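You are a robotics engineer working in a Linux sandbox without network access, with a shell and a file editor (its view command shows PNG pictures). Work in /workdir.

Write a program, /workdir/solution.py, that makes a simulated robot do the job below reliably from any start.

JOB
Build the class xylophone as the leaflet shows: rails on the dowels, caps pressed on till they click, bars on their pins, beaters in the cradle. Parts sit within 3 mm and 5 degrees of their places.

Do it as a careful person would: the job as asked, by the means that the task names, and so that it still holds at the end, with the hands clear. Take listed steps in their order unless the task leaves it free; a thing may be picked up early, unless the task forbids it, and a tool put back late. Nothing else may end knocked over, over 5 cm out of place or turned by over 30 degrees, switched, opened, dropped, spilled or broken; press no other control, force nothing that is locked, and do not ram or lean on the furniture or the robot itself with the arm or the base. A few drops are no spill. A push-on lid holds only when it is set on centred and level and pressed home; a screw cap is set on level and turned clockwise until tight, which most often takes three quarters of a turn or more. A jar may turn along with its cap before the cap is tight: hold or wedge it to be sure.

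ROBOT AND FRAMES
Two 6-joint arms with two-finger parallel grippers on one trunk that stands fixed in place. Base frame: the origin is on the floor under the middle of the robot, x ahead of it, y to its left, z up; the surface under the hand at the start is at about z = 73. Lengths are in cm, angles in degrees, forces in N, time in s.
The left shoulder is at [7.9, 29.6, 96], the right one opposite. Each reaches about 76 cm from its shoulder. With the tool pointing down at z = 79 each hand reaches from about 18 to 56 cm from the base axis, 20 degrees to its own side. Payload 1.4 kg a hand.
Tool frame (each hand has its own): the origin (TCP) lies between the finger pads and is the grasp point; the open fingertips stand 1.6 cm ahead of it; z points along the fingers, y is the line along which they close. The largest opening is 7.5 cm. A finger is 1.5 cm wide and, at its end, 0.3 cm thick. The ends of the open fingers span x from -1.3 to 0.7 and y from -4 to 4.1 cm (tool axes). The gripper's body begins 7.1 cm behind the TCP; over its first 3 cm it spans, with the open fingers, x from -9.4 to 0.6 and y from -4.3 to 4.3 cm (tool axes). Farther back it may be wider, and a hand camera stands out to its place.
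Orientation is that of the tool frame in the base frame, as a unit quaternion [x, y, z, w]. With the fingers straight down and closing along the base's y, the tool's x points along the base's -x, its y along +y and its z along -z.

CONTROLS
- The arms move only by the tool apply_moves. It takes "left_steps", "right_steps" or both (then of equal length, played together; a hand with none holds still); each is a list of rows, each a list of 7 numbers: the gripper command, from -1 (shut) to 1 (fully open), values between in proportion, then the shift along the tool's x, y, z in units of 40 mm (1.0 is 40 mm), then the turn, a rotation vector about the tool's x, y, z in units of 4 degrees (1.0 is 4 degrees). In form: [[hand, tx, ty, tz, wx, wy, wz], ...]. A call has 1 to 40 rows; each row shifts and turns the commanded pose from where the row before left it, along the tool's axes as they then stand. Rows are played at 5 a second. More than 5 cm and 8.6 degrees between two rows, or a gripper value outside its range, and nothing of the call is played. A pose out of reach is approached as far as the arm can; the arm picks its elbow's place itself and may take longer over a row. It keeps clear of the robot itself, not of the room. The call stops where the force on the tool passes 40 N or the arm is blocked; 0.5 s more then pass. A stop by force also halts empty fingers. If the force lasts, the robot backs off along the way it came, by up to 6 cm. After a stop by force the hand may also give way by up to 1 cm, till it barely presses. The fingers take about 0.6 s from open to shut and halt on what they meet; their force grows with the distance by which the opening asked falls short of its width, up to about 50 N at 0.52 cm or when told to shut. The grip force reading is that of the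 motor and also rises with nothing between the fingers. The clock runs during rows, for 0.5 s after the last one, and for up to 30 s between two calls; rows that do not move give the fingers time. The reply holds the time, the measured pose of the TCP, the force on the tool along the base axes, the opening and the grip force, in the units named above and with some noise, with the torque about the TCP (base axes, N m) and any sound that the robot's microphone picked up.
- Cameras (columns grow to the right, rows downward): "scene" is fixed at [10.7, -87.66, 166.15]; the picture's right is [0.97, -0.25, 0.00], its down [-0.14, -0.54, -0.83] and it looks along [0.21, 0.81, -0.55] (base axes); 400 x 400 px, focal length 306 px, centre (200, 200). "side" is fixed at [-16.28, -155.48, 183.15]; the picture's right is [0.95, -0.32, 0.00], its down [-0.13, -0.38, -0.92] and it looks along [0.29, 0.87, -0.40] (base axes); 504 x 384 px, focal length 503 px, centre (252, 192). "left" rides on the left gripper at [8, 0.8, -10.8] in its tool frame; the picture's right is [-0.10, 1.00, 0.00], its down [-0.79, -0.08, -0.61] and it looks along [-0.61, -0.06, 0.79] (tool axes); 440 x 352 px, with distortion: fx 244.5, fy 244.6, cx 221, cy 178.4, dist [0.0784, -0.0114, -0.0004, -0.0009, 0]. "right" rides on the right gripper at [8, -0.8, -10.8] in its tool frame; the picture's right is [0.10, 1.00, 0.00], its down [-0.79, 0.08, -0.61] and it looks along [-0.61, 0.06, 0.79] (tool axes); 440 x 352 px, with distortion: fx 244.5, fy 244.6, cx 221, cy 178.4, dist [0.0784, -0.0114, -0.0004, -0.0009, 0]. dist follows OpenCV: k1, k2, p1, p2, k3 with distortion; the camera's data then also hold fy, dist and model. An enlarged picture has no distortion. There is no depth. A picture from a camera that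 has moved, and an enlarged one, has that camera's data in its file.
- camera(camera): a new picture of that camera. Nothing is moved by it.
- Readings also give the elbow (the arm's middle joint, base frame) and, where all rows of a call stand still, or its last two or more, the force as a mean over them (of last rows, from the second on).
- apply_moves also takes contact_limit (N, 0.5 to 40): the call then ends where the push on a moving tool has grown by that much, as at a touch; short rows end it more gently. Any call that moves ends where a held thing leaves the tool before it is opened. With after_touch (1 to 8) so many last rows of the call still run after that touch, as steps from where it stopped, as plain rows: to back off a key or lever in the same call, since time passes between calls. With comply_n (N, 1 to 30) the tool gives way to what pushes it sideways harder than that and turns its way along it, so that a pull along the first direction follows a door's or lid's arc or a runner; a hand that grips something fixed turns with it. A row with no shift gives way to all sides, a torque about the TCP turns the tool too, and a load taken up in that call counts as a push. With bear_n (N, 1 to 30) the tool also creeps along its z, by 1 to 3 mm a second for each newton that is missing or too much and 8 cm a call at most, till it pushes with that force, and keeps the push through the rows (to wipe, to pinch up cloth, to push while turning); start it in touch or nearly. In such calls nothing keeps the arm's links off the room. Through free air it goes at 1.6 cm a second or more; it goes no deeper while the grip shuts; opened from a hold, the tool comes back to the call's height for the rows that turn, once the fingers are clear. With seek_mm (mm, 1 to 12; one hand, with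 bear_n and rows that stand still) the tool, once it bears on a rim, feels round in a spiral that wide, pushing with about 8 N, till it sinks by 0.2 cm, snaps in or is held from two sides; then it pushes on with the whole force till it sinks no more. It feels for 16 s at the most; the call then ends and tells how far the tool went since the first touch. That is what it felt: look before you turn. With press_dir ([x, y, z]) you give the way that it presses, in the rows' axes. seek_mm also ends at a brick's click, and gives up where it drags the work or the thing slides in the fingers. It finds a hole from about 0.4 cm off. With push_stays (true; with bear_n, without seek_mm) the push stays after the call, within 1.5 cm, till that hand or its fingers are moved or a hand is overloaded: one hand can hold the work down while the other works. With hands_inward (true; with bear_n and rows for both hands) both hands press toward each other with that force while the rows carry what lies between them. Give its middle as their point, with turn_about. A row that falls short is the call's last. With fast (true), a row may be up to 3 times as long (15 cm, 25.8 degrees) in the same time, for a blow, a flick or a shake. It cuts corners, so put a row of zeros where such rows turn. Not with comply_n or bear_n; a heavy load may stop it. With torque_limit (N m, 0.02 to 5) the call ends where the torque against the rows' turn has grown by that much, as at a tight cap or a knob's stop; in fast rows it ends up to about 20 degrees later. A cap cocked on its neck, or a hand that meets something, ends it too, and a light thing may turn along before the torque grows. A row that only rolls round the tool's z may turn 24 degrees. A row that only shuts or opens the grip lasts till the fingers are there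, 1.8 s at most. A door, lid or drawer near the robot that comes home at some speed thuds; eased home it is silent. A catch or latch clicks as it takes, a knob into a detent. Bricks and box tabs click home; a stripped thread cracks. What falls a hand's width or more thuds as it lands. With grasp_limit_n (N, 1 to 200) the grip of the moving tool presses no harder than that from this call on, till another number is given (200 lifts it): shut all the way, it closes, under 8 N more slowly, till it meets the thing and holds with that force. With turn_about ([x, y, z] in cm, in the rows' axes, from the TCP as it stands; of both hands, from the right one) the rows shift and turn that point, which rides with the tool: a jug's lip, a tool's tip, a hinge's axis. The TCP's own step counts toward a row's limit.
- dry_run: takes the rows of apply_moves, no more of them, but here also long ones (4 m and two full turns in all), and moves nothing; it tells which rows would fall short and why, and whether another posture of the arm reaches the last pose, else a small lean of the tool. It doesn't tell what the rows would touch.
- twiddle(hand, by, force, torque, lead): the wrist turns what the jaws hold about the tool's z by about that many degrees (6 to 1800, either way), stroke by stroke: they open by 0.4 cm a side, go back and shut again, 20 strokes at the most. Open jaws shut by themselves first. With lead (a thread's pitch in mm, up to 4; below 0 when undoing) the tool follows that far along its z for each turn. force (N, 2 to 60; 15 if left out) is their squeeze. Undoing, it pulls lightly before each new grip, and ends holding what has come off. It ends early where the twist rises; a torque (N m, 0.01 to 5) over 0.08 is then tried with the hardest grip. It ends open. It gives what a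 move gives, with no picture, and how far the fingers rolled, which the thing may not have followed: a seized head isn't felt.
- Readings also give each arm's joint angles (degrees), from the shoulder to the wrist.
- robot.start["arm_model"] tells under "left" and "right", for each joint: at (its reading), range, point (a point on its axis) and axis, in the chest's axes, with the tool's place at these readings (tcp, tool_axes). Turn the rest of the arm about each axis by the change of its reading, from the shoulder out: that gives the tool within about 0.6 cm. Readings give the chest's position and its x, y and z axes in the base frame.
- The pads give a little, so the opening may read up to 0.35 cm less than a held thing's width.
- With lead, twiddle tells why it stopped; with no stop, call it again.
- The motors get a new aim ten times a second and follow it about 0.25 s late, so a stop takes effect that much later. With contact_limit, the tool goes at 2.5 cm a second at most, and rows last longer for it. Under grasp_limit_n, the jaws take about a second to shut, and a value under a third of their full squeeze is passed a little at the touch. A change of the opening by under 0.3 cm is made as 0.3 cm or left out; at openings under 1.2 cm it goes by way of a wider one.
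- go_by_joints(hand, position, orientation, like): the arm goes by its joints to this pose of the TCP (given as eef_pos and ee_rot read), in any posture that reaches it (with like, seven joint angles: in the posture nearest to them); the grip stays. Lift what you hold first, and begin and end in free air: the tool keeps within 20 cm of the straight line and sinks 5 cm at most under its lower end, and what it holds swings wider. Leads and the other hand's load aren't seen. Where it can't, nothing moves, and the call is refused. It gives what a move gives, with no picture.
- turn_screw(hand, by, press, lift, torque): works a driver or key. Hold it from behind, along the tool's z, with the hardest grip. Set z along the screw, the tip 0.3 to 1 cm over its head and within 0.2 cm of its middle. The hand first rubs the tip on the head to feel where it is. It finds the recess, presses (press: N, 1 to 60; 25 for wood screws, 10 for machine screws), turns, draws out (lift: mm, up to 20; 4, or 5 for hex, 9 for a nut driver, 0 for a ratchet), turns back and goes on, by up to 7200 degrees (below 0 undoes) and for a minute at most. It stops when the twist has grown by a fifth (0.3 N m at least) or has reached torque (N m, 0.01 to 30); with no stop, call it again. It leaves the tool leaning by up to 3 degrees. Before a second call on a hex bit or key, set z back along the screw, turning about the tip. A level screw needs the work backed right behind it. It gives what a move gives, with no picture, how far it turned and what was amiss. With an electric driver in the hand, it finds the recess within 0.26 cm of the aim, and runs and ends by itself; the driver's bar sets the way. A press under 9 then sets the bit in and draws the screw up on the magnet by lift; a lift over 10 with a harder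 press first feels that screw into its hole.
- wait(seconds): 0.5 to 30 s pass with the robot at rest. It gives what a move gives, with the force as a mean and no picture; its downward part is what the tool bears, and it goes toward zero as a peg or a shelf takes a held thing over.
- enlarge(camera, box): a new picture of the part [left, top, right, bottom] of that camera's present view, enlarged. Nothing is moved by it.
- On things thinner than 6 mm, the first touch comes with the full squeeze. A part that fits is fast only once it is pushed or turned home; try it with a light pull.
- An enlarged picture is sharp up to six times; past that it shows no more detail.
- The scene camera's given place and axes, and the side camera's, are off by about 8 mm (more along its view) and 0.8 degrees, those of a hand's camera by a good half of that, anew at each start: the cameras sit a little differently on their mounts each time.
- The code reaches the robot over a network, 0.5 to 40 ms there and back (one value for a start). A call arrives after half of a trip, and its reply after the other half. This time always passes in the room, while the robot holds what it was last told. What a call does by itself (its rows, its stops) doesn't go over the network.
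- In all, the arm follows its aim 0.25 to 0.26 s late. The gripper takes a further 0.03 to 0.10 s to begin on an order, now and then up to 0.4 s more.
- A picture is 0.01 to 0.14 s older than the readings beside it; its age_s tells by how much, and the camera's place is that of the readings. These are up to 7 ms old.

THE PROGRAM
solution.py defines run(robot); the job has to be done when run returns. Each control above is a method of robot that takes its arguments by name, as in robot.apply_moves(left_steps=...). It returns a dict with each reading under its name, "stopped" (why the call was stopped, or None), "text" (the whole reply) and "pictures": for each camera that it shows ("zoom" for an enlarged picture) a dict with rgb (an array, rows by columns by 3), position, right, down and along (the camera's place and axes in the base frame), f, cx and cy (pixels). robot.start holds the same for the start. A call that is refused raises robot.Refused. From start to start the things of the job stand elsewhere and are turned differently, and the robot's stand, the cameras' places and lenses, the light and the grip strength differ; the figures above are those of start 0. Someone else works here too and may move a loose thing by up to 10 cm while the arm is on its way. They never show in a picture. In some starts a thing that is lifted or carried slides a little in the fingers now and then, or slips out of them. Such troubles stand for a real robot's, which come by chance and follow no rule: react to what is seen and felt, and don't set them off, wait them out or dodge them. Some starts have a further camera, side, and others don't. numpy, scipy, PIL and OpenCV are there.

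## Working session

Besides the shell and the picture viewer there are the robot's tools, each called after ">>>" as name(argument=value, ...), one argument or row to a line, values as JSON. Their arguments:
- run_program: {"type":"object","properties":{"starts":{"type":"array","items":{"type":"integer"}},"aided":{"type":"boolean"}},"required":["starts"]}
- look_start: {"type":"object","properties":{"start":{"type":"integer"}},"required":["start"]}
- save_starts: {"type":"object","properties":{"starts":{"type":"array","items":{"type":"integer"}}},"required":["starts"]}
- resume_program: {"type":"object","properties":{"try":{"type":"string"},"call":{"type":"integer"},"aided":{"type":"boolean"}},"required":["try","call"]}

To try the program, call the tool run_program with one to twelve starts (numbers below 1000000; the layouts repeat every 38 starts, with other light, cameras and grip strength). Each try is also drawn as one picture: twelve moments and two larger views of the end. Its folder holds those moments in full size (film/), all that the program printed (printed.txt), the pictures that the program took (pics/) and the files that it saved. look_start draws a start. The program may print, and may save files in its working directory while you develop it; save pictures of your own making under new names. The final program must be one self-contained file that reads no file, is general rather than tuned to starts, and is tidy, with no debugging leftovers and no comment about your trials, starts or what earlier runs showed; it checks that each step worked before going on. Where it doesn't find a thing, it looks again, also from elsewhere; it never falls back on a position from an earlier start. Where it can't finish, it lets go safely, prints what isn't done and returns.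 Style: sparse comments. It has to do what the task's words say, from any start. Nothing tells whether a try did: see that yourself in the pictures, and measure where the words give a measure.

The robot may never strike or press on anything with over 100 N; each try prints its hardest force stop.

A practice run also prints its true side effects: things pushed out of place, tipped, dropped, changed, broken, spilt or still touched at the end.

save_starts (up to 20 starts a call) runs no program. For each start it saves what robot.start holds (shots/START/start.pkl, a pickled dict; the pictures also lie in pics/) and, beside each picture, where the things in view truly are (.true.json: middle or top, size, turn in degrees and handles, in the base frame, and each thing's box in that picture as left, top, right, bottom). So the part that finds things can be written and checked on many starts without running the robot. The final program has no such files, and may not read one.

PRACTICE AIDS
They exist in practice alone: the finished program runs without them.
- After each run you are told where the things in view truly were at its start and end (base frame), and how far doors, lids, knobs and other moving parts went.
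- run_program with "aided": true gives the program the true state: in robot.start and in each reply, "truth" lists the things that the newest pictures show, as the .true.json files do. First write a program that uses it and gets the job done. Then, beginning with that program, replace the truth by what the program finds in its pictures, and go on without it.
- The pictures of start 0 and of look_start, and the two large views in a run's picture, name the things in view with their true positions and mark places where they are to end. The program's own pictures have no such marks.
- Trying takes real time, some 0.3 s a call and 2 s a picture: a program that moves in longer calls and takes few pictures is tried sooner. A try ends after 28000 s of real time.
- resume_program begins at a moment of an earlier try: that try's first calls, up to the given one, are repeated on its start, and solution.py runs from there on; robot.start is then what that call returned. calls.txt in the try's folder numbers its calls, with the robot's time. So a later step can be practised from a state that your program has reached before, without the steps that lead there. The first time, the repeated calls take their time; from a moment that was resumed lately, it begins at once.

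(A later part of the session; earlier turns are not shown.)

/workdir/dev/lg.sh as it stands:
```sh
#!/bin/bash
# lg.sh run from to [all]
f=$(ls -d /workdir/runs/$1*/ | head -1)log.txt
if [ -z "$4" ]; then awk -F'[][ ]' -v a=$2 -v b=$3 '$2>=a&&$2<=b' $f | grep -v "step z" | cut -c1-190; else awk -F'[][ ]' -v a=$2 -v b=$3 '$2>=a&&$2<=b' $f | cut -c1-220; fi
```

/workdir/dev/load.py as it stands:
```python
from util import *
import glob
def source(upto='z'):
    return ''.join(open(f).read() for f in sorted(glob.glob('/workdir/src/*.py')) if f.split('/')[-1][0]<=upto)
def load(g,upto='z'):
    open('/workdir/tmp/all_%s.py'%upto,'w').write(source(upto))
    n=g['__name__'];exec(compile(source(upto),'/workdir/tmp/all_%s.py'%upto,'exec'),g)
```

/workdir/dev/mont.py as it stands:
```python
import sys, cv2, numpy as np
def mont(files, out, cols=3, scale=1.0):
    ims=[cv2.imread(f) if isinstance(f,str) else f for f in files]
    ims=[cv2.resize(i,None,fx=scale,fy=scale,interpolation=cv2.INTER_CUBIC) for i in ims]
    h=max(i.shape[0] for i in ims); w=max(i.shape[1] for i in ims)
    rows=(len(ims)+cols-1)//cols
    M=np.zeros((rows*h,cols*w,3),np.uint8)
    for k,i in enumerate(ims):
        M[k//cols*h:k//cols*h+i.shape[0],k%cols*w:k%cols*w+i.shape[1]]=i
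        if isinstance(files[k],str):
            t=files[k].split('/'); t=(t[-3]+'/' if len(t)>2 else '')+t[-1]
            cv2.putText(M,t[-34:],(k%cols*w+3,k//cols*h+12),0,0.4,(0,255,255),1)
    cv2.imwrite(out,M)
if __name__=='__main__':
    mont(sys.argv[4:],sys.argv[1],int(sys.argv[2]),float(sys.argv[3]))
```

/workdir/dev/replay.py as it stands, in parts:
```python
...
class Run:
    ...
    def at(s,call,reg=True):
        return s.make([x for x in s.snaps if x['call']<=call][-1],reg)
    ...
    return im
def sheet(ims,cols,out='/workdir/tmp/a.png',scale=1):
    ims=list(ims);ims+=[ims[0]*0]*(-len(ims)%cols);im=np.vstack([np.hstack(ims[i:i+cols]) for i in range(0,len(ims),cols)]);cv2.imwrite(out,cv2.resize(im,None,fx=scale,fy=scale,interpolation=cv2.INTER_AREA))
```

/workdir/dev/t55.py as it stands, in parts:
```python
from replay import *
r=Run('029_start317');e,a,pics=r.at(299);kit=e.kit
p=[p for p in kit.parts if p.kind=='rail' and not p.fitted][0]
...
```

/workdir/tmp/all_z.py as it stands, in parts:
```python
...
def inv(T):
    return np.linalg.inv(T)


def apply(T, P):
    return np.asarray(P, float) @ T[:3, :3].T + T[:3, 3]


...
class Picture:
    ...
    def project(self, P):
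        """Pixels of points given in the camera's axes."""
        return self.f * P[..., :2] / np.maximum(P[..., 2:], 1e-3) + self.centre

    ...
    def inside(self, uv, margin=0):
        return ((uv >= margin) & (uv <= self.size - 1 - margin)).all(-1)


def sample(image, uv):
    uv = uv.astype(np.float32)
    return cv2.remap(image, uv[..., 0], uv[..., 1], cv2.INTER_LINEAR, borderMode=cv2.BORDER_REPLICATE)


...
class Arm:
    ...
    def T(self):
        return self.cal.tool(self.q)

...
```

```bash
cd /workdir && cat src/d_arm.py | sed -n 60,253p
```

```text
    def surprise(self, q, T, info):
        d = diff(T, self.tool(q))
        return d @ np.linalg.solve(np.eye(6) + info @ (self.doubt(q) + spread(0.08, 0.2)), info @ d)

    def learn(self, q, T, info):
        """Takes in that the tool was seen at T; a surprise is mostly put down to this one spot."""
        info = np.linalg.solve(np.eye(6) + info @ spread(0.02, 0.05), info)
        if self.surprise(q, T, info) > 20:
            d = diff(T, self.tool(q))
            self.P[self.LOCAL, self.LOCAL] += np.outer(d, d) + spread(0.1, 0.25)
        start = self.x.copy()
        for _ in range(2):
            H = self.slope(q)
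            gain = self.P @ H.T @ np.linalg.solve(np.eye(6) + info @ H @ self.P @ H.T, info)
            self.x = start + gain @ (diff(T, self.tool(q)) + H @ (self.x - start))
        self.P = self.P - gain @ H @ self.P
        self.P = (self.P + self.P.T) / 2


class Arm:
    """Moves one tool to true poses, against the sag, friction and play of its joints."""

    STIFFNESS = np.array([8000, 8000, 8000, 2000, 2000, 2000])
    JERK = np.array([0.1, 0.25, 0.2, 0.25, 0.1, 0.1]) * DEG
    LAGS = np.array([[-0.3, -0.62, -0.7, -0.35, -0.3, -0.3], [0.3, 0.7, 0.35, 0.5, 0.3, 0.3]]) * DEG
    SUBSETS = np.array(list(itertools.product((0, 1), repeat=6)))

    def __init__(self, robot, hand):
        self.robot, self.hand, self.side = robot, hand, 1 if hand == "left" else -1
        self.cal, self.q, self.clicked = Calibration(self.side), None, False
        self.holds, self.grip, self.width = None, None, 0
        self.note(robot.start)
        self.aim, self.opening, self.sense = self.q.copy(), self.gap, np.ones(6)
        self.lags = self.LAGS.copy()
        self.lens = robot.start["pictures"][hand]
        self.mount = self.eye = inv(fk(self.side, self.q)) @ Picture(self.lens).read
        self.anchor()

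    @property
    def T(self):
        return self.cal.tool(self.q)

    def track(self, q, read):
        """Refines joint angles by the tool's pose; both are read coarsely rounded."""
        weight = 1 / np.array([0.008] * 3 + [0.04 * DEG] * 3)
        J = weight[:, None] * jacobian(self.side, q)
        q = q + np.linalg.solve(J.T @ J + np.eye(6) / (0.04 * DEG) ** 2, J.T @ (weight * diff(read, fk(self.side, q))))
        if self.q is not None:
            self.cal.follow(self.q, q)
        self.q = q

    def note(self, reply):
        own = {key.split("_", 1)[1]: value for key, value in reply.items() if key.startswith(self.hand + "_")}
        self.angles = list(own["joint angles"])
        q = (np.delete(self.angles, 2) - (0, 0, 90, 0, 90, 0)) * np.where((0, 1, 1, 1, 0, 0), 1, -self.side) * DEG
        self.track(q, pose(own["eef_pos"], Rotation.from_quat(own["ee_rot"]).as_matrix()))
        self.gap, self.force = own["finger_gap"], np.array(own.get("mean force", own["ft_force"]))
        self.clicked |= any(sound in reply.get("heard", "") for sound in ("snap", "click"))

    def slack(self, T):
        return slack(self.side, self.cal.joints(T))

    def photo(self, point=None, zoom=1.0):
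        """A picture from the hand's camera, enlarged about a point."""
        size = np.array(self.lens["rgb"].shape[1::-1], float)
        middle = half = size / 2
        if point is not None:
            half, seen = half / zoom, apply(inv(self.T @ self.eye), point)
            middle = self.lens["f"] * seen[:2] / max(seen[2], 1) + (self.lens["cx"], self.lens["cy"])
            middle = np.clip(middle, half, size - half)
        box = np.r_[middle - half, middle + half].tolist()
        pic = Picture(self.robot.enlarge(camera=self.hand, box=box)["pictures"]["zoom"])
        self.track(self.q, pic.read @ inv(self.mount))
        return pic

    def play(self, aims, rest=0):
        """Sends joint aims as rows."""
        aims = list(aims) + [aims[-1]] * rest
        hand = float(np.clip(self.opening / 3.75 - 1, -1, 1))
        while aims:
            rows = []
            while aims and len(rows) < 40:
                D = inv(fk(self.side, self.aim)) @ fk(self.side, aims[0])
                parts = int(max(np.linalg.norm(D[:3, 3]) / 4.5, np.linalg.norm(rotvec(D)) / (8 * DEG))) + 1
                aim = aims.pop(0) if parts == 1 else self.aim + (aims[0] - self.aim) / parts
                D, self.aim = inv(fk(self.side, self.aim)) @ fk(self.side, aim), aim
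                rows.append([hand, *(D[:3, 3] / 4).tolist(), *(rotvec(D) / DEG / 4).tolist()])
            reply = self.robot.apply_moves(**{self.hand + "_steps": rows})
            self.note(reply)
            short = [key for key in reply if "out of reach" in key]
            if reply["stopped"] or short:
                self.aim = self.q.copy()
                if "commanded pose is now the measured one" not in reply["text"]:
                    self.anchor()
                raise Trouble(reply["stopped"] or f"the {self.hand} hand fell short at {reply[short[0]]}")

    def anchor(self):
        """Rows only add to the robot's command, so this sets it outright to the present aim."""
        T = fk(self.side, self.aim)
        try:
            self.note(self.robot.go_by_joints(hand=self.hand, position=T[:3, 3].tolist(), like=self.angles,
                                              orientation=Rotation.from_matrix(T[:3, :3]).as_quat().tolist()))
        except self.robot.Refused:
            pass

    def swing(self, goal):
        """Goes by the joints, high over everything."""
        self.aim = self.cal.joints(goal)
        self.anchor()
        self.settle()

    def settle(self):
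        for _ in range(6):
            before = self.q
            self.note(self.robot.wait(seconds=0.5))
            if np.abs(self.q - before).max() < 0.1 * DEG:
                return

    def fingers(self, opening):
        if 0.03 < abs(opening - self.opening) < 0.35:
            self.fingers(opening + 0.7)
        self.opening = opening
        self.play([self.aim], 1)

    def lag(self, sense):
        return np.where(sense > 0, self.lags[1], self.lags[0])

    def run(self, path):
        """Follows true poses, one a row, with each joint's aim ahead by its friction."""
        aims, last = [], self.q
        for q in self.cal.joints(np.array(path)):
            self.sense = np.where(np.abs(q - last) > 0.05 * DEG, np.sign(q - last), self.sense)
            last = q
            aims.append(q + self.lag(self.sense) + np.eye(6)[0] * self.sense[0] * self.cal.BACKLASH)
        self.play(aims, 1)

    def line(self, goal, pace=1.5):
        self.run(straight(self.T, goal, pace) or [goal])

    def ascent(self, T, height, pace=1.5):
        """Poses from T up to that height: straight up as far as the arm reaches, and on from there by the shoulder."""
        path = [T] + straight(T, shifted(T, Z * max(height - T[2, 3], 0)), pace)
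        q = self.cal.joints(np.array(path))
        good = 1 + np.cumprod(slack(self.side, q[1:]) > min(slack(self.side, q[0]), 1 * DEG)).sum()
        radius = np.hypot(T[0, 3] - 6, T[1, 3] - 30 * self.side)
        for k in range(good, len(path)):
            turn = (path[k][2, 3] - path[good - 1][2, 3]) / radius
            wrist = np.clip(Q_HIGH[3] - 2 * DEG - q[good - 1, 3], 0, turn)
            path[k] = self.cal.tool(q[good - 1] + (0, -turn, 0, wrist, 0, 0))
        return path

    def rise(self, by):
        self.run(self.ascent(self.T, self.T[2, 3] + max(by, 0.1), 0.7)[1:])

    def step(self, goal, free=True):
        """One short move. Joints that would have to start by a hair jump instead, so others stand in for them."""
        weight = 1 / np.array([0.03, 0.03, 0.15, 0.35 * DEG, 0.35 * DEG, 0.15 * DEG])
        J, d = weight[:, None] * jacobian(self.side, self.q), weight * diff(goal, self.T)
        some = J * self.SUBSETS[:, None]
        moves = np.linalg.solve(some.transpose(0, 2, 1) @ some + np.eye(6) / (3 * DEG) ** 2, (d @ some)[..., None])[..., 0]
        smooth = moves * self.sense > 0.2 * DEG
        noise = np.where(smooth, 0.07 * DEG, self.JERK) * np.linalg.norm(J, axis=0) * self.SUBSETS
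        idle = (moves @ J[2] - d[2] / 2) * d[2] < -0.1
        best = np.argmin(((moves @ J.T - d) ** 2 + noise ** 2).sum(1) + 1000 * idle)
        move, active, before = moves[best], self.SUBSETS[best] > 0, self.q
        self.sense = np.where(active, np.sign(move), self.sense)
        move[0] += active[0] * (self.sense[0] * self.cal.BACKLASH + self.cal.x[self.cal.PLAY])
        resting = self.lags.mean(0) + 0.3 * (self.lag(self.sense) - self.lags.mean(0))
        self.play([before + move + np.where(active, self.lag(self.sense), resting)])
        miss = before + move - self.q
        if free:
            for j in np.flatnonzero(active):
                self.lags[int(self.sense[j] > 0), j] += 0.4 * np.clip(miss[j], -0.3 * DEG, 0.3 * DEG)
            self.lags = self.lags.clip(self.LAGS - 0.4 * DEG, self.LAGS + 0.4 * DEG)

    def lower(self, goal, pace=0.4, free=True):
        """Goes down to goal in short steps; tells whether nothing was in the way."""
        stuck = 0
        for _ in range(25):
            height = self.T[2, 3] - goal[2, 3]
            ahead = height / max(round(height / pace), 1) + 0.2 * stuck * free
            self.step(shifted(goal, Z * (height - ahead)), free)
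            left = self.T[2, 3] - goal[2, 3]
            stuck = stuck + 1 if height - left < 0.08 else 0
            if left < 0.15 or stuck > 1 + free:
                return left < 0.3
        return False

    def bear(self, force, spot=None):
        """Aims so far beyond where the tool is (or the spot) that the joints' springs give this force."""
        q = self.q if spot is None else self.cal.joints(spot) - np.eye(6)[0] * self.cal.x[self.cal.PLAY]
        torque = force @ jacobian(self.side, q)[:3]
        aim = q + self.lags.mean(0) + torque / self.STIFFNESS
        self.play([self.aim + (aim - self.aim) * (i + 1) / 3 for i in range(3)], 2)
```

```bash
cd /workdir && for a in "333 868 925" "305 935 985" "315 835 930" "338 900 945" "320 880 1010"; do set -- $a; echo == $1; bash dev/lg.sh 029_start$1 $2 $3 | grep -vE "reg . OK|missing|LOOK" | cut -c1-150 | head -16; done
```

```text
== 333
[870 986]   see lying beater 1 [0.96]  [ 0.1  -0.01 -0.18] [-1.47  0.    0.06] box [-5.88 -0.01  2.47] tilt 10.1 
[870 986] PICK beater right at [ 42.11 -46.21  76.1 ] up [0. 0. 1.] pitch -0 yaw -0 cost 1.5 open 1.1+1.5 to [32.82 -6.   76.85] up [ 0.   -0.34  0.94
[872 995]   fingers 2.60 -> 2.58
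[877 1000]   see lying beater 1 [0.82]  [ 0.08 -0.01 -0.01] [0.   0.02 0.2 ] box [  0.2  -40.22   1.88] tilt 0.0 
[886 1007]   see lying beater 1 [0.89]  [ 0.05  0.   -0.02] [ 0.   -0.02 -0.01] box [  0.25 -40.22   1.86] tilt 0.0 
[887 1009]   fingers 0.00 -> 0.97
[888 1010] PUT beater [-9.18  0.    2.65]
[894 1023]   see held beater 0 [0.45, 0.45, 0.45] [0. 0. 0.] [0. 0. 0.] box [-9.28  0.13  5.54] tilt 20.3
[894 1023] TROUBLE the beater isn't seen between the fingers
[895 1024]   fingers 0.00 -> 0.94
[895 1024] SET beater [-14.    -6.02   0.82]
[901 1038]   see held beater 1 [0.68, 0.77, 0.77] [-0.04 -0.01 -0.01] [-0.1   0.01 -0.4 ] box [-14.18  -5.98   5.09] tilt 2.0
[906 1044]   fingers 1.44 -> 1.45
[907 1046] PICK beater right at [ 28.   -12.02  75.02] up [0.03 0.   1.  ] pitch -15 yaw 90 cost 1.4 open 1.1+1.5 to [32.82 -6.   76.85] up [ 0.   -0.
[909 1049]   fingers 2.60 -> 2.54
[913 1050]   see lying beater 1 [0.86]  [-0.11  0.04 -0.  ] [-0.    0.01 -0.24] box [-14.11  -5.98   0.82] tilt 1.9 
== 305
[943 1107]   see lying beater 1 [0.81]  [-0.02 -0.05 -0.04] [ 0.   -0.12 -0.4 ] box [  0.16 -40.3    1.82] tilt 0.2 
[944 1109]   fingers 0.00 -> 0.96
[945 1110] PUT beater [-9.18  0.    2.65]
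[951 1124]   see held beater 0 [0.5, 0.51, 0.49] [0. 0. 0.] [0. 0. 0.] box [-9.49  0.08  5.15] tilt 10.8
[951 1124] TROUBLE the beater isn't seen between the fingers
[952 1125]   fingers 0.00 -> 0.96
[952 1125] SET beater [-14.21   2.99   1.06]
[958 1141]   see held beater 1 [0.7, 0.69, 0.67] [ 0.01  0.   -0.  ] [-0.04 -0.    0.05] box [-14.83   2.76   5.  ] tilt 10.0
[961 1145] LOSE beater
[962 1147]   fingers 1.46 -> 1.46
[966 1162]   fingers 7.50 -> 7.49
[969 1163]   detect beater 0.68 box [-12.19   2.87   0.83] up [ 0.03 -0.    1.  ] 
[977 1173]   detect beater 0.58 box [-12.11   2.86   0.83] up [ 0.03 -0.    1.  ] 
[980 1184]   fingers 7.50 -> 7.49
== 315
[841 911]   reg r FAIL 0.61/41 [0. 0. 0.] [0. 0. 0.] sd [0.06 0.09 0.05]
[841 911]   see lying beater 1 [0.85]  [ 0.04  0.   -0.  ] [ 0.    0.   -0.11] box [  0.27 -40.22   1.85] tilt 0.0 
[842 913]   fingers 0.00 -> 0.94
[843 914] PUT beater [-9.18  0.    2.65]
[849 927]   reg r FAIL 0.83/33 [0. 0. 0.] [0. 0. 0.] sd [0.09 0.09 0.06]
[849 927]   see held beater 0 [0.0, 0.0, 0.0] [0. 0. 0.] [0. 0. 0.] box [-9.35  0.09  5.46] tilt 20.3
[849 927] TROUBLE the beater isn't seen between the fingers
[850 928]   fingers 0.00 -> 0.94
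[850 928] SET beater [-14.    -3.02   1.32]
[856 943]   see held beater 1 [0.65, 0.6, 0.69] [-0.    0.    0.02] [-0.14 -0.    0.12] box [-14.18  -2.95   5.64] tilt 1.9
[861 948]   fingers 1.44 -> 1.45
[862 950] PICK beater right at [33.5  -3.52 75.52] up [0.03 0.   1.  ] pitch -0 yaw 90 cost 0.9 open 1.1+1.5 to [38.32 -0.5  76.85] up [ 0.   -0.34  0
[864 954]   fingers 2.60 -> 2.55
[868 955]   detect beater 0.80 box [-14.07  -3.09   1.07] up [0. 0. 1.] 
[868 955]   see lying beater 1 [0.62]  [-0.07 -0.07 -0.25] [-1.89  0.01 -0.31] box [-14.07  -3.09   1.07] tilt 0.0 
[876 962]   see lying beater 1 [0.89]  [ 0.07  0.07 -0.  ] [ 0.05 -0.    0.01] box [-14.    -3.02   1.07] tilt 0.1 
== 338
[904 958]   reg r FAIL 0.54/32 [0. 0. 0.] [0. 0. 0.] sd [0.07 0.08 0.05]
[904 958]   see lying beater 0 [0.31]  [0. 0. 0.] [0. 0. 0.] box [  0.09 -40.27   1.86] tilt 0.2 
[905 960]   fingers 0.00 -> 0.95
[906 961] PUT beater [-9.18  0.    2.65]
[912 975]   see held beater 0 [0.32, 0.32, 0.32] [0. 0. 0.] [0. 0. 0.] box [-9.32  0.17  5.5 ] tilt 10.1
[912 975] TROUBLE the beater isn't seen between the fingers
[913 976]   fingers 0.00 -> 0.95
[913 976] SET beater [-14.2    6.     1.14]
[919 993]   see held beater 1 [0.67, 0.75, 0.75] [-0.  0.  0.] [-0.23 -0.    0.06] box [-14.83   5.74   5.21] tilt 9.4
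[922 996] LOSE beater
[923 997]   fingers 1.45 -> 1.46
[927 1012]   fingers 7.50 -> 7.50
[930 1014]   detect beater 0.58 box [-14.46   5.89   1.12] up [0. 0. 1.] 
[934 1019]   detect beater 0.62 box [-13.82   5.89   0.81] up [0.03 0.   1.  ] 
[941 1034]   fingers 7.50 -> 7.50
== 320
[880 997]   reg l FAIL 0.53/24 [0. 0. 0.] [0. 0. 0.] sd [0.05 0.09 0.05]
[880 997]   see lying beater 1 [0.65]  [0.31 1.11 0.04] [-0.    0.16 -0.03] box [ 0.22 41.37  1.93] tilt 0.0 
[886 1003] TROUBLE the fingers don't get down around the beater
[887 1004]   fingers 3.08 -> 3.09
[888 1006] PICK beater left at [52.22 28.37 76.13] up [-0. -0.  1.] pitch 15 yaw 0 cost 0.7 open 1.1+1.5 to [ 46.02 -13.    76.85] up [0.   0.34 0.94]
[889 1007]   fingers 2.60 -> 2.58
[894 1010]   see lying beater 1 [0.87]  [-0.11 -1.14 -0.01] [-0.    0.   -0.25] box [ 0.11 40.23  1.93] tilt 0.0 
[901 1016]   see lying beater 0 [0.35]  [0. 0. 0.] [0. 0. 0.] box [ 0.11 40.23  1.93] tilt 0.0 
[911 1023]   see lying beater 0 [0.33]  [0. 0. 0.] [0. 0. 0.] box [ 0.11 40.23  1.93] tilt 0.0 
[912 1025]   fingers 0.00 -> 0.94
[913 1026] PUT beater [-5.98  0.    2.65]
[918 1035]   see held beater 1 [1.0] [ 0.  0. -0.] [-0.03 -0.    0.51] box [-6.32 -0.11  5.34] tilt 19.6
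[924 1039]   see held beater 1 [0.98] [-0.  0. -0.] [ 0.04 -0.    0.06] box [-6.14  0.    3.87] tilt 20.2
[930 1043]   see held beater 1 [1.0] [-0. -0. -0.] [-0.   -0.    0.02] box [-5.98 -0.09  2.77] tilt 20.8
[931 1044]   fingers 1.44 -> 1.45
[934 1049]   fingers 6.00 -> 6.01
```

```bash
cd /workdir && ls runs/029_start{333,305,315,338,320}/v0{894,951,849,912,904,918}*beater* 2>/dev/null; python3 dev/mont.py tmp/m.jpg 2 0.9 runs/029_start333/v0894_held_beater.jpg runs/029_start305/v0951_held_beater.jpg runs/029_start315/v0849_held_beater.jpg runs/029_start338/v0912_held_beater.jpg runs/029_start338/v0904_lying_beater.jpg runs/029_start320/v0880_lying_beater.jpg
```

```text
runs/029_start305/v0951_held_beater.jpg
runs/029_start315/v0849_held_beater.jpg
runs/029_start320/v0894_lying_beater.jpg
runs/029_start320/v0918_held_beater.jpg
runs/029_start333/v0894_held_beater.jpg
runs/029_start338/v0904_lying_beater.jpg
runs/029_start338/v0912_held_beater.jpg
```

View /workdir/tmp/m.jpg

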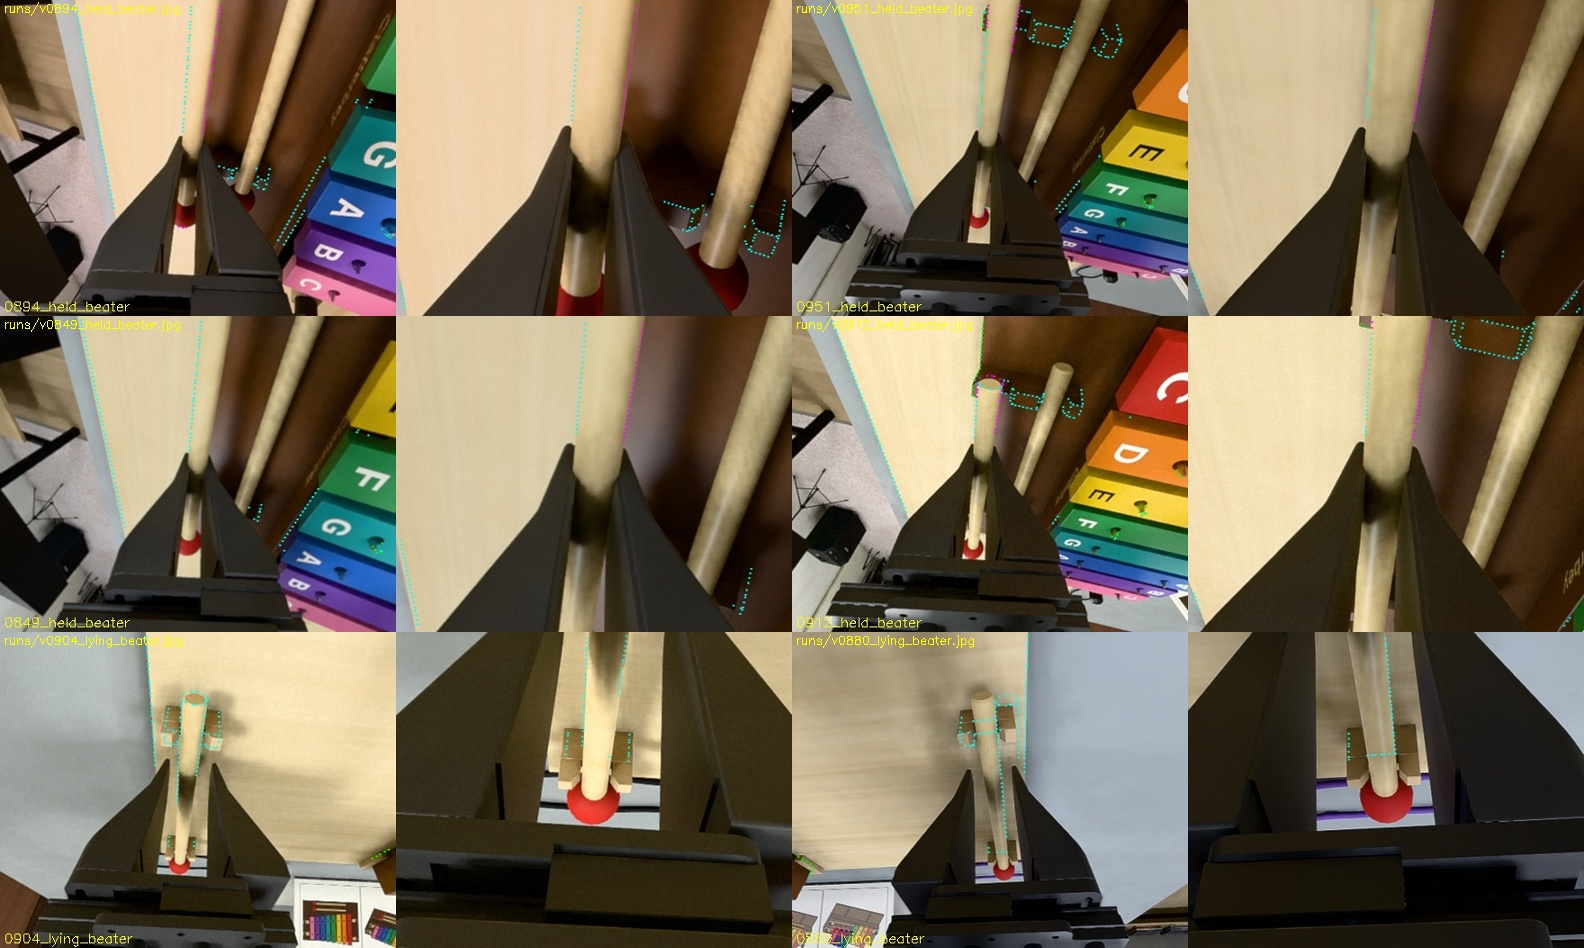

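```bash
cd /workdir && for a in "305 228 250" "338 228 252" "338 284 298" "320 208 226"; do set -- $a; echo == $1; bash dev/lg.sh 029_start$1 $2 $3 | grep -vE "reg . OK|missing|LOOK" | cut -c1-160 | tail -9; done; grep -E "^24[3-7] " runs/029_start305/calls.txt | cut -c1-400
```

```text
== 305
[241 295]      bear [ -0.  -0. -10.] [ 59.86 -28.14  81.12] F [ 1.32 -0.53  8.74] gap 1.51 
[242 297]      bear [ -0.  -0. -16.] [ 59.87 -28.14  80.93] F [ 3.69  0.1  15.9 ] gap 1.51 
[243 298]      bear [ -0.  -0. -21.] [ 59.83 -28.14  80.75] F [ 2.14 -0.33 21.14] gap 1.51 
[244 300]      bear [ -0.  -0. -25.] [ 59.64 -28.16  80.49] F [-2.42 -0.29 23.98] gap 1.51 
[245 302]    REPLY {'stopped': 'stopped in row 5 (right hand): the arm was blocked; the commanded pose is now the measured one', 'heard': 'snap', 'stopped in ro
[245 302] TROUBLE stopped in row 5 (right hand): the arm was blocked; the commanded pose is now the measured one
[246 303]      bear [-0. -0. -0.] [ 59.94 -28.19  81.24] F [6.74 0.3  3.84] gap 1.51 CLICK
[247 305]   fingers 2.01 -> 2.00
[248 307] PICK cap left at [44.18 23.84 74.21] up [0. 0. 1.] pitch 20 yaw 40 cost 0.6 open 1.6+1.5 to [52.25  3.2  79.35] up [0. 0. 1.] cpu 11
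== 338
[244 256]   see held cap 1 [0.91] [-0.   -0.   -0.01] [ 0.04 -0.09 -0.  ] box [ 9.13 15.67  5.41] tilt 0.2
[245 258]      bear [ -0.  -0. -10.] [59.23  1.64 81.11] F [ 3.93  1.72 11.41] gap 1.46 
[246 260]      bear [ -0.  -0. -16.] [59.17  1.62 80.89] F [-2.57 -1.49 16.39] gap 1.46 
[247 262]    REPLY {'stopped': 'stopped in row 5 (right hand): the arm was blocked; the commanded pose is now the measured one', 'heard': 'snap', 'stopped in ro
[247 262] TROUBLE stopped in row 5 (right hand): the arm was blocked; the commanded pose is now the measured one
[248 263]      bear [-0. -0. -0.] [59.3   1.69 81.3 ] F [-8.63 -4.23  0.32] gap 1.46 CLICK
[249 265]   fingers 1.96 -> 1.95
[250 267] PICK cap right at [ 38.68 -32.56  74.19] up [-0.  0.  1.] pitch 25 yaw -90 cost 1.2 open 1.6+1.5 to [ 58.28 -29.2   79.35] up [0. 0. 1.] cpu 1
[252 277]   fingers 3.06 -> 3.06
== 338
[290 310]      bear [ -0.  -0. -10.] [ 57.58 -29.21  81.37] F [-1.52 -0.19  9.24] gap 1.46 
[291 312]      bear [ -0.  -0. -16.] [ 57.5  -29.21  81.21] F [-4.3  -0.04 14.66] gap 1.46 
[292 313]      bear [ -0.  -0. -21.] [ 57.44 -29.21  81.05] F [ 0.44 -0.13 21.28] gap 1.46 
[293 315]      bear [ -0.  -0. -25.] [ 57.23 -29.23  80.76] F [-0.69 -0.15 25.94] gap 1.46 
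[294 316]    REPLY {'stopped': 'stopped in row 5 (right hand): the arm was blocked; the commanded pose is now the measured one', 'heard': 'snap', 'stopped in ro
[294 316] TROUBLE stopped in row 5 (right hand): the arm was blocked; the commanded pose is now the measured one
[295 318]      bear [-0. -0. -0.] [ 57.59 -29.2   81.4 ] F [-5.84  0.    2.17] gap 1.46 CLICK
[296 320]   fingers 1.96 -> 1.96
[297 322] PICK cap right at [35.04 16.29 74.22] up [-0.  0.  1.] pitch 25 yaw 17 cost 1.2 open 1.6+1.5 to [50.25  2.2  79.35] up [0. 0. 1.] cpu 1
== 320
[214 288]      bear [-0. -0. -3.] [60.43  3.14 81.39] F [-5.79  2.7   1.15] gap 1.47 
[219 290]   see held cap 1 [0.81] [-0.    0.   -0.01] [-0.08 -0.23 -0.  ] box [ 9.22 15.76  5.34] tilt 1.1
[220 292]      bear [ -0.  -0. -10.] [60.54  3.11 80.86] F [-6.15  2.51  9.29] gap 1.47 
[221 294]      bear [ -0.  -0. -16.] [60.5   3.16 80.57] F [-4.51  2.18 16.32] gap 1.47 
[222 296]    REPLY {'stopped': 'stopped in row 5 (left hand): the arm was blocked; the commanded pose is now the measured one', 'heard': 'snap', 'stopped in row
[222 296] TROUBLE stopped in row 5 (left hand): the arm was blocked; the commanded pose is now the measured one
[223 297]      bear [-0. -0. -0.] [60.56  3.09 81.09] F [-9.32  3.88  1.04] gap 1.47 CLICK
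[224 298]   fingers 1.97 -> 1.97
[225 300] PICK cap right at [ 39.18 -33.9   74.21] up [0. 0. 1.] pitch 25 yaw -21 cost 1.3 open 1.6+1.5 to [ 59.28 -28.7   79.35] up [0. 0. 1.] cpu 10
243 298.2 s apply_moves
244 299.7 s apply_moves
245 301.5 s apply_moves
246 303.0 s apply_moves
247 304.6 s apply_moves
```

```bash
cd /workdir && bash dev/lg.sh 029_start305 285 430 | grep -vE "reg . OK|missing|fingers|bear" | cut -c1-150 | head -44
```

```text
[286 354]   see held cap 1 [0.95] [-0.01  0.    0.01] [0.03 0.02 0.  ] box [-0.73 15.67  5.35] tilt 0.5
[288 357]    REPLY {'heard': 'snap'}
[291 362] PICK cap left at [27.28  1.57 73.8 ] up [1. 0. 0.] pitch -10 yaw -7 cost 5.6 open 1.6+1.5 to [35.86  2.5  74.98] up [1. 0. 0.] cpu 10
[298 378] LOSE cap
[299 378]   see lying cap 0 [0.0]  [0. 0. 0.] [0. 0. 0.] box [-25.72  14.07  -0.4 ] tilt 90.0 
[299 378] LOSE cap
[299 378] TROUBLE the cap isn't where it was
[301 384] LOOK [-25.72  14.07   0.  ] 19 0.72
[309 388] LOOK [-23.   6.   0.] 19 0.72
[315 395]   detect cap 0.80 box [-27.24  30.08  -0.42] up [ 1. -0. -0.] 
[315 395] PICK cap left at [25.76 17.58 73.78] up [ 1. -0. -0.] pitch 10 yaw -90 cost 5.7 open 1.6+1.5 to [35.93 14.62 74.98] up [1. 0. 0.] cpu 13
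[321 413] LOSE cap
[321 413]   see lying cap 0 [0.23]  [0. 0. 0.] [0. 0. 0.] box [-27.24  30.08  -0.42] tilt 90.0 
[321 413] LOSE cap
[321 413] TROUBLE the cap isn't where it was
[323 417] LOOK [-27.24  30.08   0.  ] 19 0.72
[329 424] LOOK [-22.  26.   0.] 19 0.72
[334 428] LOOK [-17.  46.   0.] 19 0.72
[338 434] LOOK [-4. 28.  0.] 19 0.72
[342 440] LOOK [-23.   6.   0.] 19 0.72
[347 445]   detect cap 0.81 box [-27.25  30.06  -0.42] up [1. 0. 0.] 
[347 445] PICK cap left at [25.75 17.56 73.78] up [1. 0. 0.] pitch 10 yaw -90 cost 5.7 open 1.6+1.5 to [35.93 14.62 74.98] up [1. 0. 0.] cpu 14
[353 463] LOSE cap
[353 463]   see lying cap 0 [0.0]  [0. 0. 0.] [0. 0. 0.] box [-27.25  30.06  -0.42] tilt 90.0 
[353 463] LOSE cap
[353 463] TROUBLE the cap isn't where it was
[355 467] LOOK [-27.25  30.06   0.  ] 19 0.72
[361 474] LOOK [-22.  26.   0.] 19 0.72
[366 478] LOOK [-17.  46.   0.] 19 0.72
[370 484] LOOK [-4. 28.  0.] 19 0.72
[374 490] LOOK [-23.   6.   0.] 19 0.72
[380 496]   detect cap 0.62 box [-25.73 -15.54  -0.41] up [1. 0. 0.] 
[380 496] LOOK [-6.  8.  0.] 19 0.72
[385 502]   detect cap 1.07 box [  8.02 -31.37  -0.02] up [-0.  0.  1.] 
[385 502] PICK cap right at [ 61.02 -43.87  74.18] up [-0.  0.  1.] pitch 25 yaw -17 cost 1.2 open 1.6+1.5 to [ 54.2  -28.2   79.35] up [0. 0. 1.] cpu
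[392 517]   see lying cap 1 [1.0]  [ 0.23 -0.42  0.01] [-0.02 -0.02  0.  ] box [  8.25 -31.79  -0.01] tilt 0.0 
[403 525]   reg r FAIL 0.71/31 [0. 0. 0.] [0. 0. 0.] sd [0.06 0.11 0.05]
[403 525]   see lying cap 1 [1.0]  [-0.16  0.09 -0.03] [ 0.03 -0.01  0.  ] box [  8.09 -31.7   -0.04] tilt 0.0 
[405 528] PUT cap [  1.2  -15.7    5.15]
[410 533]   see held cap 1 [0.95] [0.04 0.03 0.03] [-0.05  0.04  0.  ] box [  1.13 -15.53   8.1 ] tilt 0.9
[417 538]   see held cap 1 [0.88] [-0.01  0.01 -0.01] [ 0.    0.01 -0.  ] box [  1.15 -15.67   6.91] tilt 1.1
[423 541]   see held cap 1 [0.68, 0.74, 0.74] [ 0.01 -0.    0.01] [ 0.01 -0.01  0.  ] box [  1.2  -15.76   5.34] tilt 0.2
[425 544]    REPLY {'heard': 'snap'}
[428 550] PICK red right at [ 55.9  -38.16  74.19] up [-0. -0.  1.] pitch 30 yaw 0 cost 3.0 open 2.5+1.5 to [57.24 -1.3  79.62] up [0. 0. 1.] cpu 0
```

```bash
cd /workdir && r=runs/029_start305; grep -E "detect cap" $r/log.txt | cut -c1-100 | head -8; python3 dev/mont.py tmp/m.jpg 3 0.6 $(ls $r/v0*det_cap.jpg | head -4) $r/v0315_det_cap.jpg $r/v0321_lying_cap.jpg; ls $r/v0*det_cap.jpg | head -4
```

```text
[18 16]   detect cap 0.94 box [-19.4   21.47   0.  ] up [-0.  0.  1.] 
[19 16]   detect cap 1.15 box [-22.56 -16.63  -1.19] up [0. 0. 1.] 
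[24 31]   detect cap 1.15 box [-8.82 36.34  0.01] up [0. 0. 1.] 
[44 59]   detect cap 0.92 box [-25.72  14.07  -0.4 ] up [1. 0. 0.] 
[315 395]   detect cap 0.80 box [-27.24  30.08  -0.42] up [ 1. -0. -0.] 
[347 445]   detect cap 0.81 box [-27.25  30.06  -0.42] up [1. 0. 0.] 
[380 496]   detect cap 0.62 box [-25.73 -15.54  -0.41] up [1. 0. 0.] 
[385 502]   detect cap 1.07 box [  8.02 -31.37  -0.02] up [-0.  0.  1.] 
runs/029_start305/v0315_det_cap.jpg
runs/029_start305/v0347_det_cap.jpg
runs/029_start305/v0380_det_cap.jpg
runs/029_start305/v0385_det_cap.jpg
```

View /workdir/tmp/m.jpg

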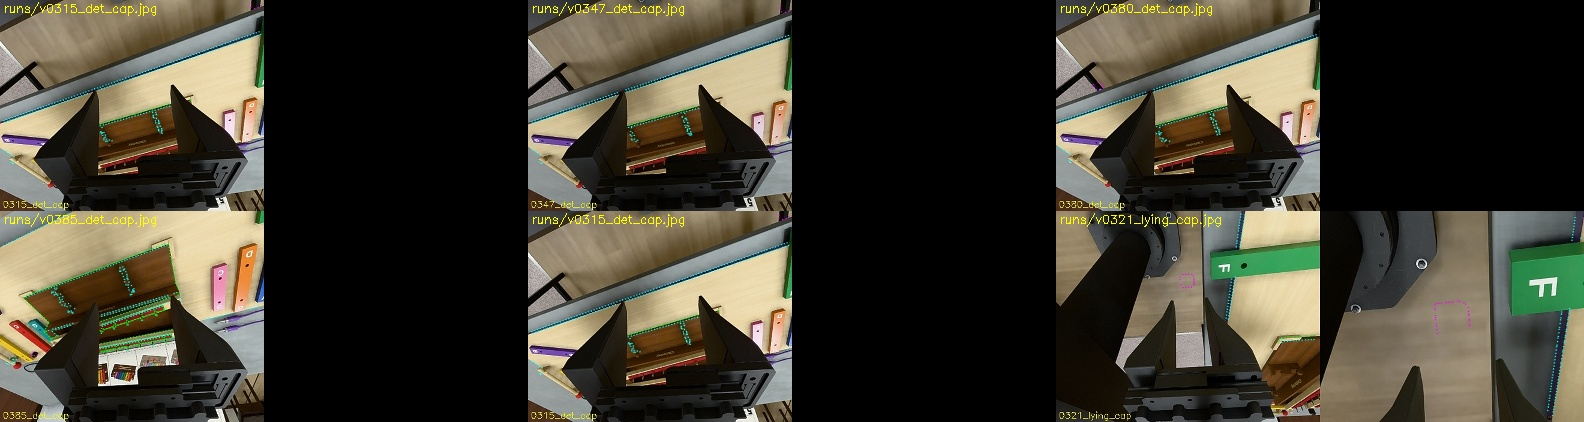

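```bash
cd /workdir && for a in "333 945 1060" "331 1035 1066"; do set -- $a; echo == $1; bash dev/lg.sh 029_start$1 $2 $3 | grep -E "see lying|STAYS|PICK|FAIL|detect" | cut -c1-140 | head -22; done; for a in "331 884 901" "309 436 451" "305 702 726"; do set -- $a; echo == $1; bash dev/lg.sh 029_start$1 $2 $3 all| grep -vE "fingers|missing" | cut -c1-175 | tail -12; done
```

```text
== 333
[952 1089]   see lying beater 1 [0.93]  [-0.16  0.05  0.1 ] [ 0.7  -0.    0.12] box [-9.34  0.05  2.75] tilt 10.0 
[952 1089] STAYS? red
[959 1103]   see lying red 1 [0.87]  [-0.1   0.12  0.09] [ 0.24  0.12 -0.27] box [ 4.14 11.32  5.51] tilt 0.3 
[959 1103] STAYS? orange
[964 1107]   see lying orange 1 [0.91]  [-0.1   0.15  0.12] [ 0.14 -0.03 -0.08] box [4.14 8.15 5.54] tilt 0.1 
[964 1107] STAYS? yellow
[969 1111]   see lying yellow 1 [0.87]  [-0.1   0.15  0.14] [-0.05 -0.12 -0.11] box [4.14 4.95 5.56] tilt 0.1 
[969 1111] STAYS? green
[974 1115]   see lying green 1 [0.84]  [0.06 0.16 0.1 ] [-0.09  0.09 -0.37] box [4.3  1.76 5.52] tilt 0.1 
[974 1115] STAYS? teal
[981 1128]   see lying teal 1 [0.83]  [ 0.12  0.1  -0.06] [ 0.39 -0.4  -0.07] box [ 4.36 -1.5   5.36] tilt 0.6 
[981 1128] STAYS? blue
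[986 1132]   detect blue 0.95 box [ 4.14 -4.64  5.6 ] up [ 0.01 -0.01  1.  ] 
[986 1132]   see lying blue 1 [0.73]  [-0.1   0.16  0.18] [  0.69  -0.48 179.99] box [ 4.14 -4.64  5.6 ] tilt 0.5 
[991 1137]   detect blue 0.96 box [ 4.14 -4.63  5.59] up [ 0.01 -0.01  1.  ] 
[991 1137]   see lying blue 1 [0.74]  [-0.1   0.17  0.17] [  0.61  -0.48 179.88] box [ 4.14 -4.63  5.59] tilt 0.5 
[991 1137] PICK blue right at [ 46.14 -10.63  79.79] up [ 0.01 -0.01  1.  ] pitch 10 yaw -0 cost 1.8 open 2.5+0.3 to [ 46.24 -10.8   79.62] 
[997 1144]   see lying blue 1 [0.97]  [-0.09 -0.05  0.07] [ 0.04  0.29 -0.15] box [ 4.05 -4.68  5.66] tilt 0.8 
[1008 1153]   see lying blue 1 [0.87]  [ 0.1  -0.   -0.12] [-0.01 -0.22 -0.09] box [ 4.15 -4.68  5.54] tilt 0.6 
[1039 1179]   see lying blue 1 [0.96]  [-0.16 -0.02  0.22] [0.07 0.54 0.11] box [ 4.08 -4.82  5.64] tilt 0.5 
[1039 1179] STAYS? purple
[1045 1184]   detect purple 0.93 box [ 3.93 -8.14  6.29] up [ 0.07 -0.01  1.  ] 
== 331
[1039 1216]   see lying red 1 [0.91]  [0.04 0.06 0.09] [-0.09  0.08 -1.52] box [ 4.28 11.26  5.51] tilt 0.1 
[1039 1216] STAYS? orange
[1044 1219]   see lying orange 1 [0.87]  [-0.01  0.1   0.05] [-0.04 -0.02 -1.13] box [4.23 8.1  5.47] tilt 0.0 
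[1044 1219] STAYS? yellow
[1049 1223]   see lying yellow 1 [0.9]  [-0.   -0.03  0.04] [-0.1  -0.05 -0.28] box [4.24 4.77 5.46] tilt 0.1 
[1049 1223] STAYS? green
[1054 1226]   detect green 0.93 box [4.59 1.67 5.2 ] up [-0.01  0.    1.  ] 
[1054 1226]   see lying green 1 [0.72]  [ 0.35  0.07 -0.22] [-0.28 -0.72  0.02] box [4.59 1.67 5.2 ] tilt 0.8 
[1059 1231]   detect green 0.95 box [4.63 1.67 5.16] up [-0.01  0.    1.  ] 
[1059 1231]   see lying green 1 [0.74]  [ 0.39  0.07 -0.26] [-0.21 -0.64 -0.07] box [4.63 1.67 5.16] tilt 0.7 
[1059 1231] PICK green right at [57.13 -4.33 79.36] up [-0.01  0.    1.  ] pitch 25 yaw -0 cost 4.1 open 2.5+0.2 to [56.74 -4.4  79.62] up [
[1066 1246]   see lying green 1 [0.94]  [-0.37  0.09  0.35] [ 0.21  0.66 -0.05] box [4.26 1.75 5.51] tilt 0.0 
== 331
[885 1043] PICK pink right at [38.5  9.  74.2] up [0. 0. 1.] pitch 20 yaw 90 cost 1.0 open 2.5+1.5 to [ 56.74 -17.2   79.62] up [0. 0. 1.] cpu 0
[892 1060]   reg r OK 0.81/167 [ 0.02 -0.    0.02] [-0.15  0.04 -0.04] sd [0.02 0.03 0.02]
[892 1060]   see lying pink 1 [0.99]  [-0.02 -0.07 -0.01] [-0.02  0.03  0.32] box [-14.02  14.93  -0.01] tilt 0.0 
[894 1062]      step z 77.38 [ 0.02 -0.12 -0.15] [-0.31  0.49 -0.26] F [-2. -2.  1.] | aim [-0.09  1.44 -0.01 -0.76 -0.7   0.57] went [ 0.01  0.74 -0.09 -0.12 -0.2   0.43]
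[895 1063]      step z 77.44 [0.18 0.16 0.45] [0.47 0.1  0.2 ] F [1. 0. 1.] | aim [-0.09  0.19  1.36 -2.05 -0.65 -0.53] went [-0.02 -0.06  0.09 -0.79 -0.34 -0.38]
[896 1063]      step z 77.06 [0.15 0.09 0.23] [ 0.24  0.24 -0.11] F [-0.  0.  2.] | aim [-0.09  1.53  0.06 -0.33 -0.11  0.44] went [ 0.08  0.4   0.1  -0.3   0.14  0.29]
[897 1064]      step z 76.63 [ 0.06  0.01 -0.  ] [-0.    0.53 -0.08] F [-1. -1.  2.] | aim [-0.09  1.43  0.06 -0.33 -0.46  0.05] went [ 0.07  0.51 -0.   -0.13 -0.06 -0.02]
[898 1065]      step z 76.61 [0.06 0.02 0.41] [ 0.07  0.51 -0.05] F [1. 0. 3.] | aim [-0.09  0.25  1.55 -2.02 -0.46  0.05] went [ 0.03 -0.03  0.09 -0.13 -0.04 -0.03]
[899 1066]      step z 76.62 [0.08 0.   0.62] [ 0.38  0.12 -0.14] F [4. 3. 4.] | aim [-0.09  0.25  2.05 -2.54 -0.14  0.05] went [ 0.02 -0.54  1.1  -1.07  0.11  0.08]
[900 1066]      step z 76.55 [0.05 0.01 0.75] [ 0.4   0.23 -0.05] F [-6. -8.  4.] | aim [-0.09  1.92  0.22 -1.37 -0.55 -0.37] went [ 0.03  0.09 -0.01  0.   -0.11 -0.07]
== 309
[440 501]   reg l OK 0.94/189 [-0.04  0.13  0.05] [ 0.    0.06 -0.01] sd [0.03 0.03 0.03]
[440 501]   see lying red 1 [0.95]  [-0.   -0.02 -0.  ] [ 0.27 -0.   -0.36] box [-14.   -15.02   0.  ] tilt 0.3 
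[442 504]      step z 78.08 [ 0.1  -0.08  0.26] [-0.16  0.1   0.04] F [ 1. -4.  1.] | aim [ 0.08  1.16 -0.11  0.03  0.39  0.1 ] went [-0.04  0.17  0.02 -0.11 -0.   -0.07]
[443 504]      step z 77.56 [-0.1   0.23 -0.14] [ 0.64  0.7  -0.04] F [-4.  6.  0.] | aim [ 0.08  1.2  -0.11  0.03  0.45  0.1 ] went [-0.01  0.63  0.07  0.32  0.15  0.07]
[444 505]      step z 77.33 [ 0.14 -0.11  0.23] [-0.34 -0.03  0.06] F [ 2. -4.  0.] | aim [ 0.08  0.11  1.25 -2.25  0.1   0.1 ] went [-0.16 -0.04  0.62 -1.82 -0.17 -0.09]
[445 506]      step z 76.93 [-0.07  0.09 -0.02] [ 0.13  0.58 -0.08] F [-1.  1.  0.] | aim [ 0.08  1.22 -0.03 -0.01  0.5   0.1 ] went [0.16 0.45 0.12 0.16 0.32 0.1 ]
[446 507]      step z 76.76 [ 0.12 -0.21  0.21] [-0.54  0.15 -0.06] F [-0. -0.  1.] | aim [ 0.08  1.2  -0.03 -0.94  0.07  0.1 ] went [ 0.02  0.21  0.   -1.02 -0.05 -0.02]
[447 507]      step z 76.60 [ 0.11 -0.16  0.41] [-0.37  0.19 -0.02] F [-3.  3.  4.] | aim [ 0.08  1.57 -0.03  0.06  0.07  0.1 ] went [-0.08  0.22 -0.01 -0.04 -0.06 -0.03]
[448 508]      step z 76.60 [ 0.13 -0.14  0.41] [-0.25  0.15  0.  ] F [-3.  4.  3.] | aim [ 0.08  1.52 -0.03  0.06  0.07  0.1 ] went [-0.02  0.06 -0.11  0.13 -0.09 -0.01]
[449 509]      step z 76.59 [ 0.09 -0.16  0.61] [-0.31  0.27  0.05] F [-3.  4.  4.] | aim [ 0.08  1.66 -0.03  0.06  0.36  0.1 ] went [ 0.05 -0.    0.01 -0.01  0.12 -0.07]
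[450 510]      step z 76.55 [ 0.1  -0.16  0.77] [-0.33  0.25 -0.02] F [-2.  4.  5.] | aim [ 0.08  1.65  1.24 -1.47  0.06  0.1 ] went [ 0.06  0.04  0.03 -0.08 -0.    0.08]
== 305
[710 857]   reg r OK 0.67/80 [ 0.01 -0.07 -0.05] [-0.07 -0.14 -0.06] sd [0.03 0.03 0.03]
[710 857]   see lying blue 1 [1.0]  [-0.07 -0.04 -0.05] [-0.01  0.02  0.2 ] box [-14.07  20.96  -0.04] tilt 0.0 
[712 860]      step z 77.46 [ 0.01 -0.04  0.11] [ 0.69 -0.16 -0.18] F [-0.  0.  2.] | aim [-0.12  1.52  0.04 -1.52 -0.55 -0.02] went [ 0.05  0.17  0.51 -1.43 -0.18  0.1 ]
[713 861]      step z 77.07 [-0.01 -0.08  0.04] [ 0.71 -0.17 -0.2 ] F [1. 1. 2.] | aim [-0.12  1.63  0.04 -0.8  -0.43 -0.31] went [ 0.03  0.25  0.47 -0.75 -0.    0.02]
[714 861]      step z 77.03 [ 0.   -0.09  0.41] [ 0.66 -0.23 -0.07] F [-1.  0.  2.] | aim [-0.12  1.71  0.04 -0.83 -0.5  -0.39] went [ 0.01  0.04  0.01 -0.04  0.03 -0.15]
[715 862]      step z 76.97 [-0.04 -0.05  0.58] [ 0.8  -0.07 -0.04] F [-5. -6.  4.] | aim [-0.12  1.93  0.04 -1.13 -0.6  -0.06] went [-0.06  0.07  0.02 -0.09 -0.22  0.04]
[716 863]      step z 76.95 [ 0.   -0.07  0.78] [ 0.86  0.03 -0.05] F [-5. -6.  5.] | aim [-0.12  2.13  0.04 -1.4  -0.17 -0.06] went [-0.13  0.06 -0.06  0.02 -0.14 -0.05]
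[718 867] PICK blue right at [38.93  8.46 74.16] up [-0.  0.  1.] pitch 15 yaw 60 cost 1.1 open 2.5+1.5 to [ 57.24 -17.3   79.62] up [0. 0. 1.] cpu 0
[725 872]   reg r OK 0.69/114 [ 0.01 -0.01 -0.04] [-0.01 -0.08 -0.03] sd [0.02 0.03 0.03]
[725 872]   detect blue 1.08 box [-12.2   26.53  -0.01] up [ 0. -0.  1.] 
[725 872]   see lying blue 1 [0.24]  [1.87 5.58 0.03] [ 0.   -0.03 -0.97] box [-12.2   26.53  -0.01] tilt 0.0 
[725 872] TROUBLE the blue bar has moved
```

```bash
cd /workdir/dev && cat > t56.py <<'EOF'
from replay import *
ims=[]
for name,call,c,h in (('029_start317',178,(-11,15.5),.7),('029_start317',140,(-11,15.5),.7),('029_start331',892,(-11,15.5),.7),('029_start309',440,(-11,-15.5),.7),('029_start305',710,(-11,15.5),.7),('029_start309',31,(11,15.5),.7)):
    r=Run(name);e,a,pics=r.at(call);kit=e.kit
    y,x=np.mgrid[5:-5:-.025,-5:5:.025];P=np.dstack([x+c[0],y+c[1],x*0+h]);V=inv(a.T@a.eye)@kit.T
    im=None
    for pic in pics:
        uv=pic.project(apply(V,P));s=sample(pic.rgb,uv);ok=pic.inside(uv)
        im=s.copy() if im is None else np.where(ok[...,None],s,im)
    im=np.ascontiguousarray(im[...,::-1]).astype(np.uint8)
    for k in range(-4,5):
        for j in range(-4,5): cv2.circle(im,(200+40*k,200+40*j+20*0),1,(0,0,255),-1)
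    cv2.putText(im,'%s cam %s'%(c,inv(V)[:3,3].round()),(3,14),0,.45,(255,0,0),1);ims.append(im)
sheet(ims,3,'/workdir/tmp/a.png')
EOF
python3 t56.py
```

```text
(no output)
```

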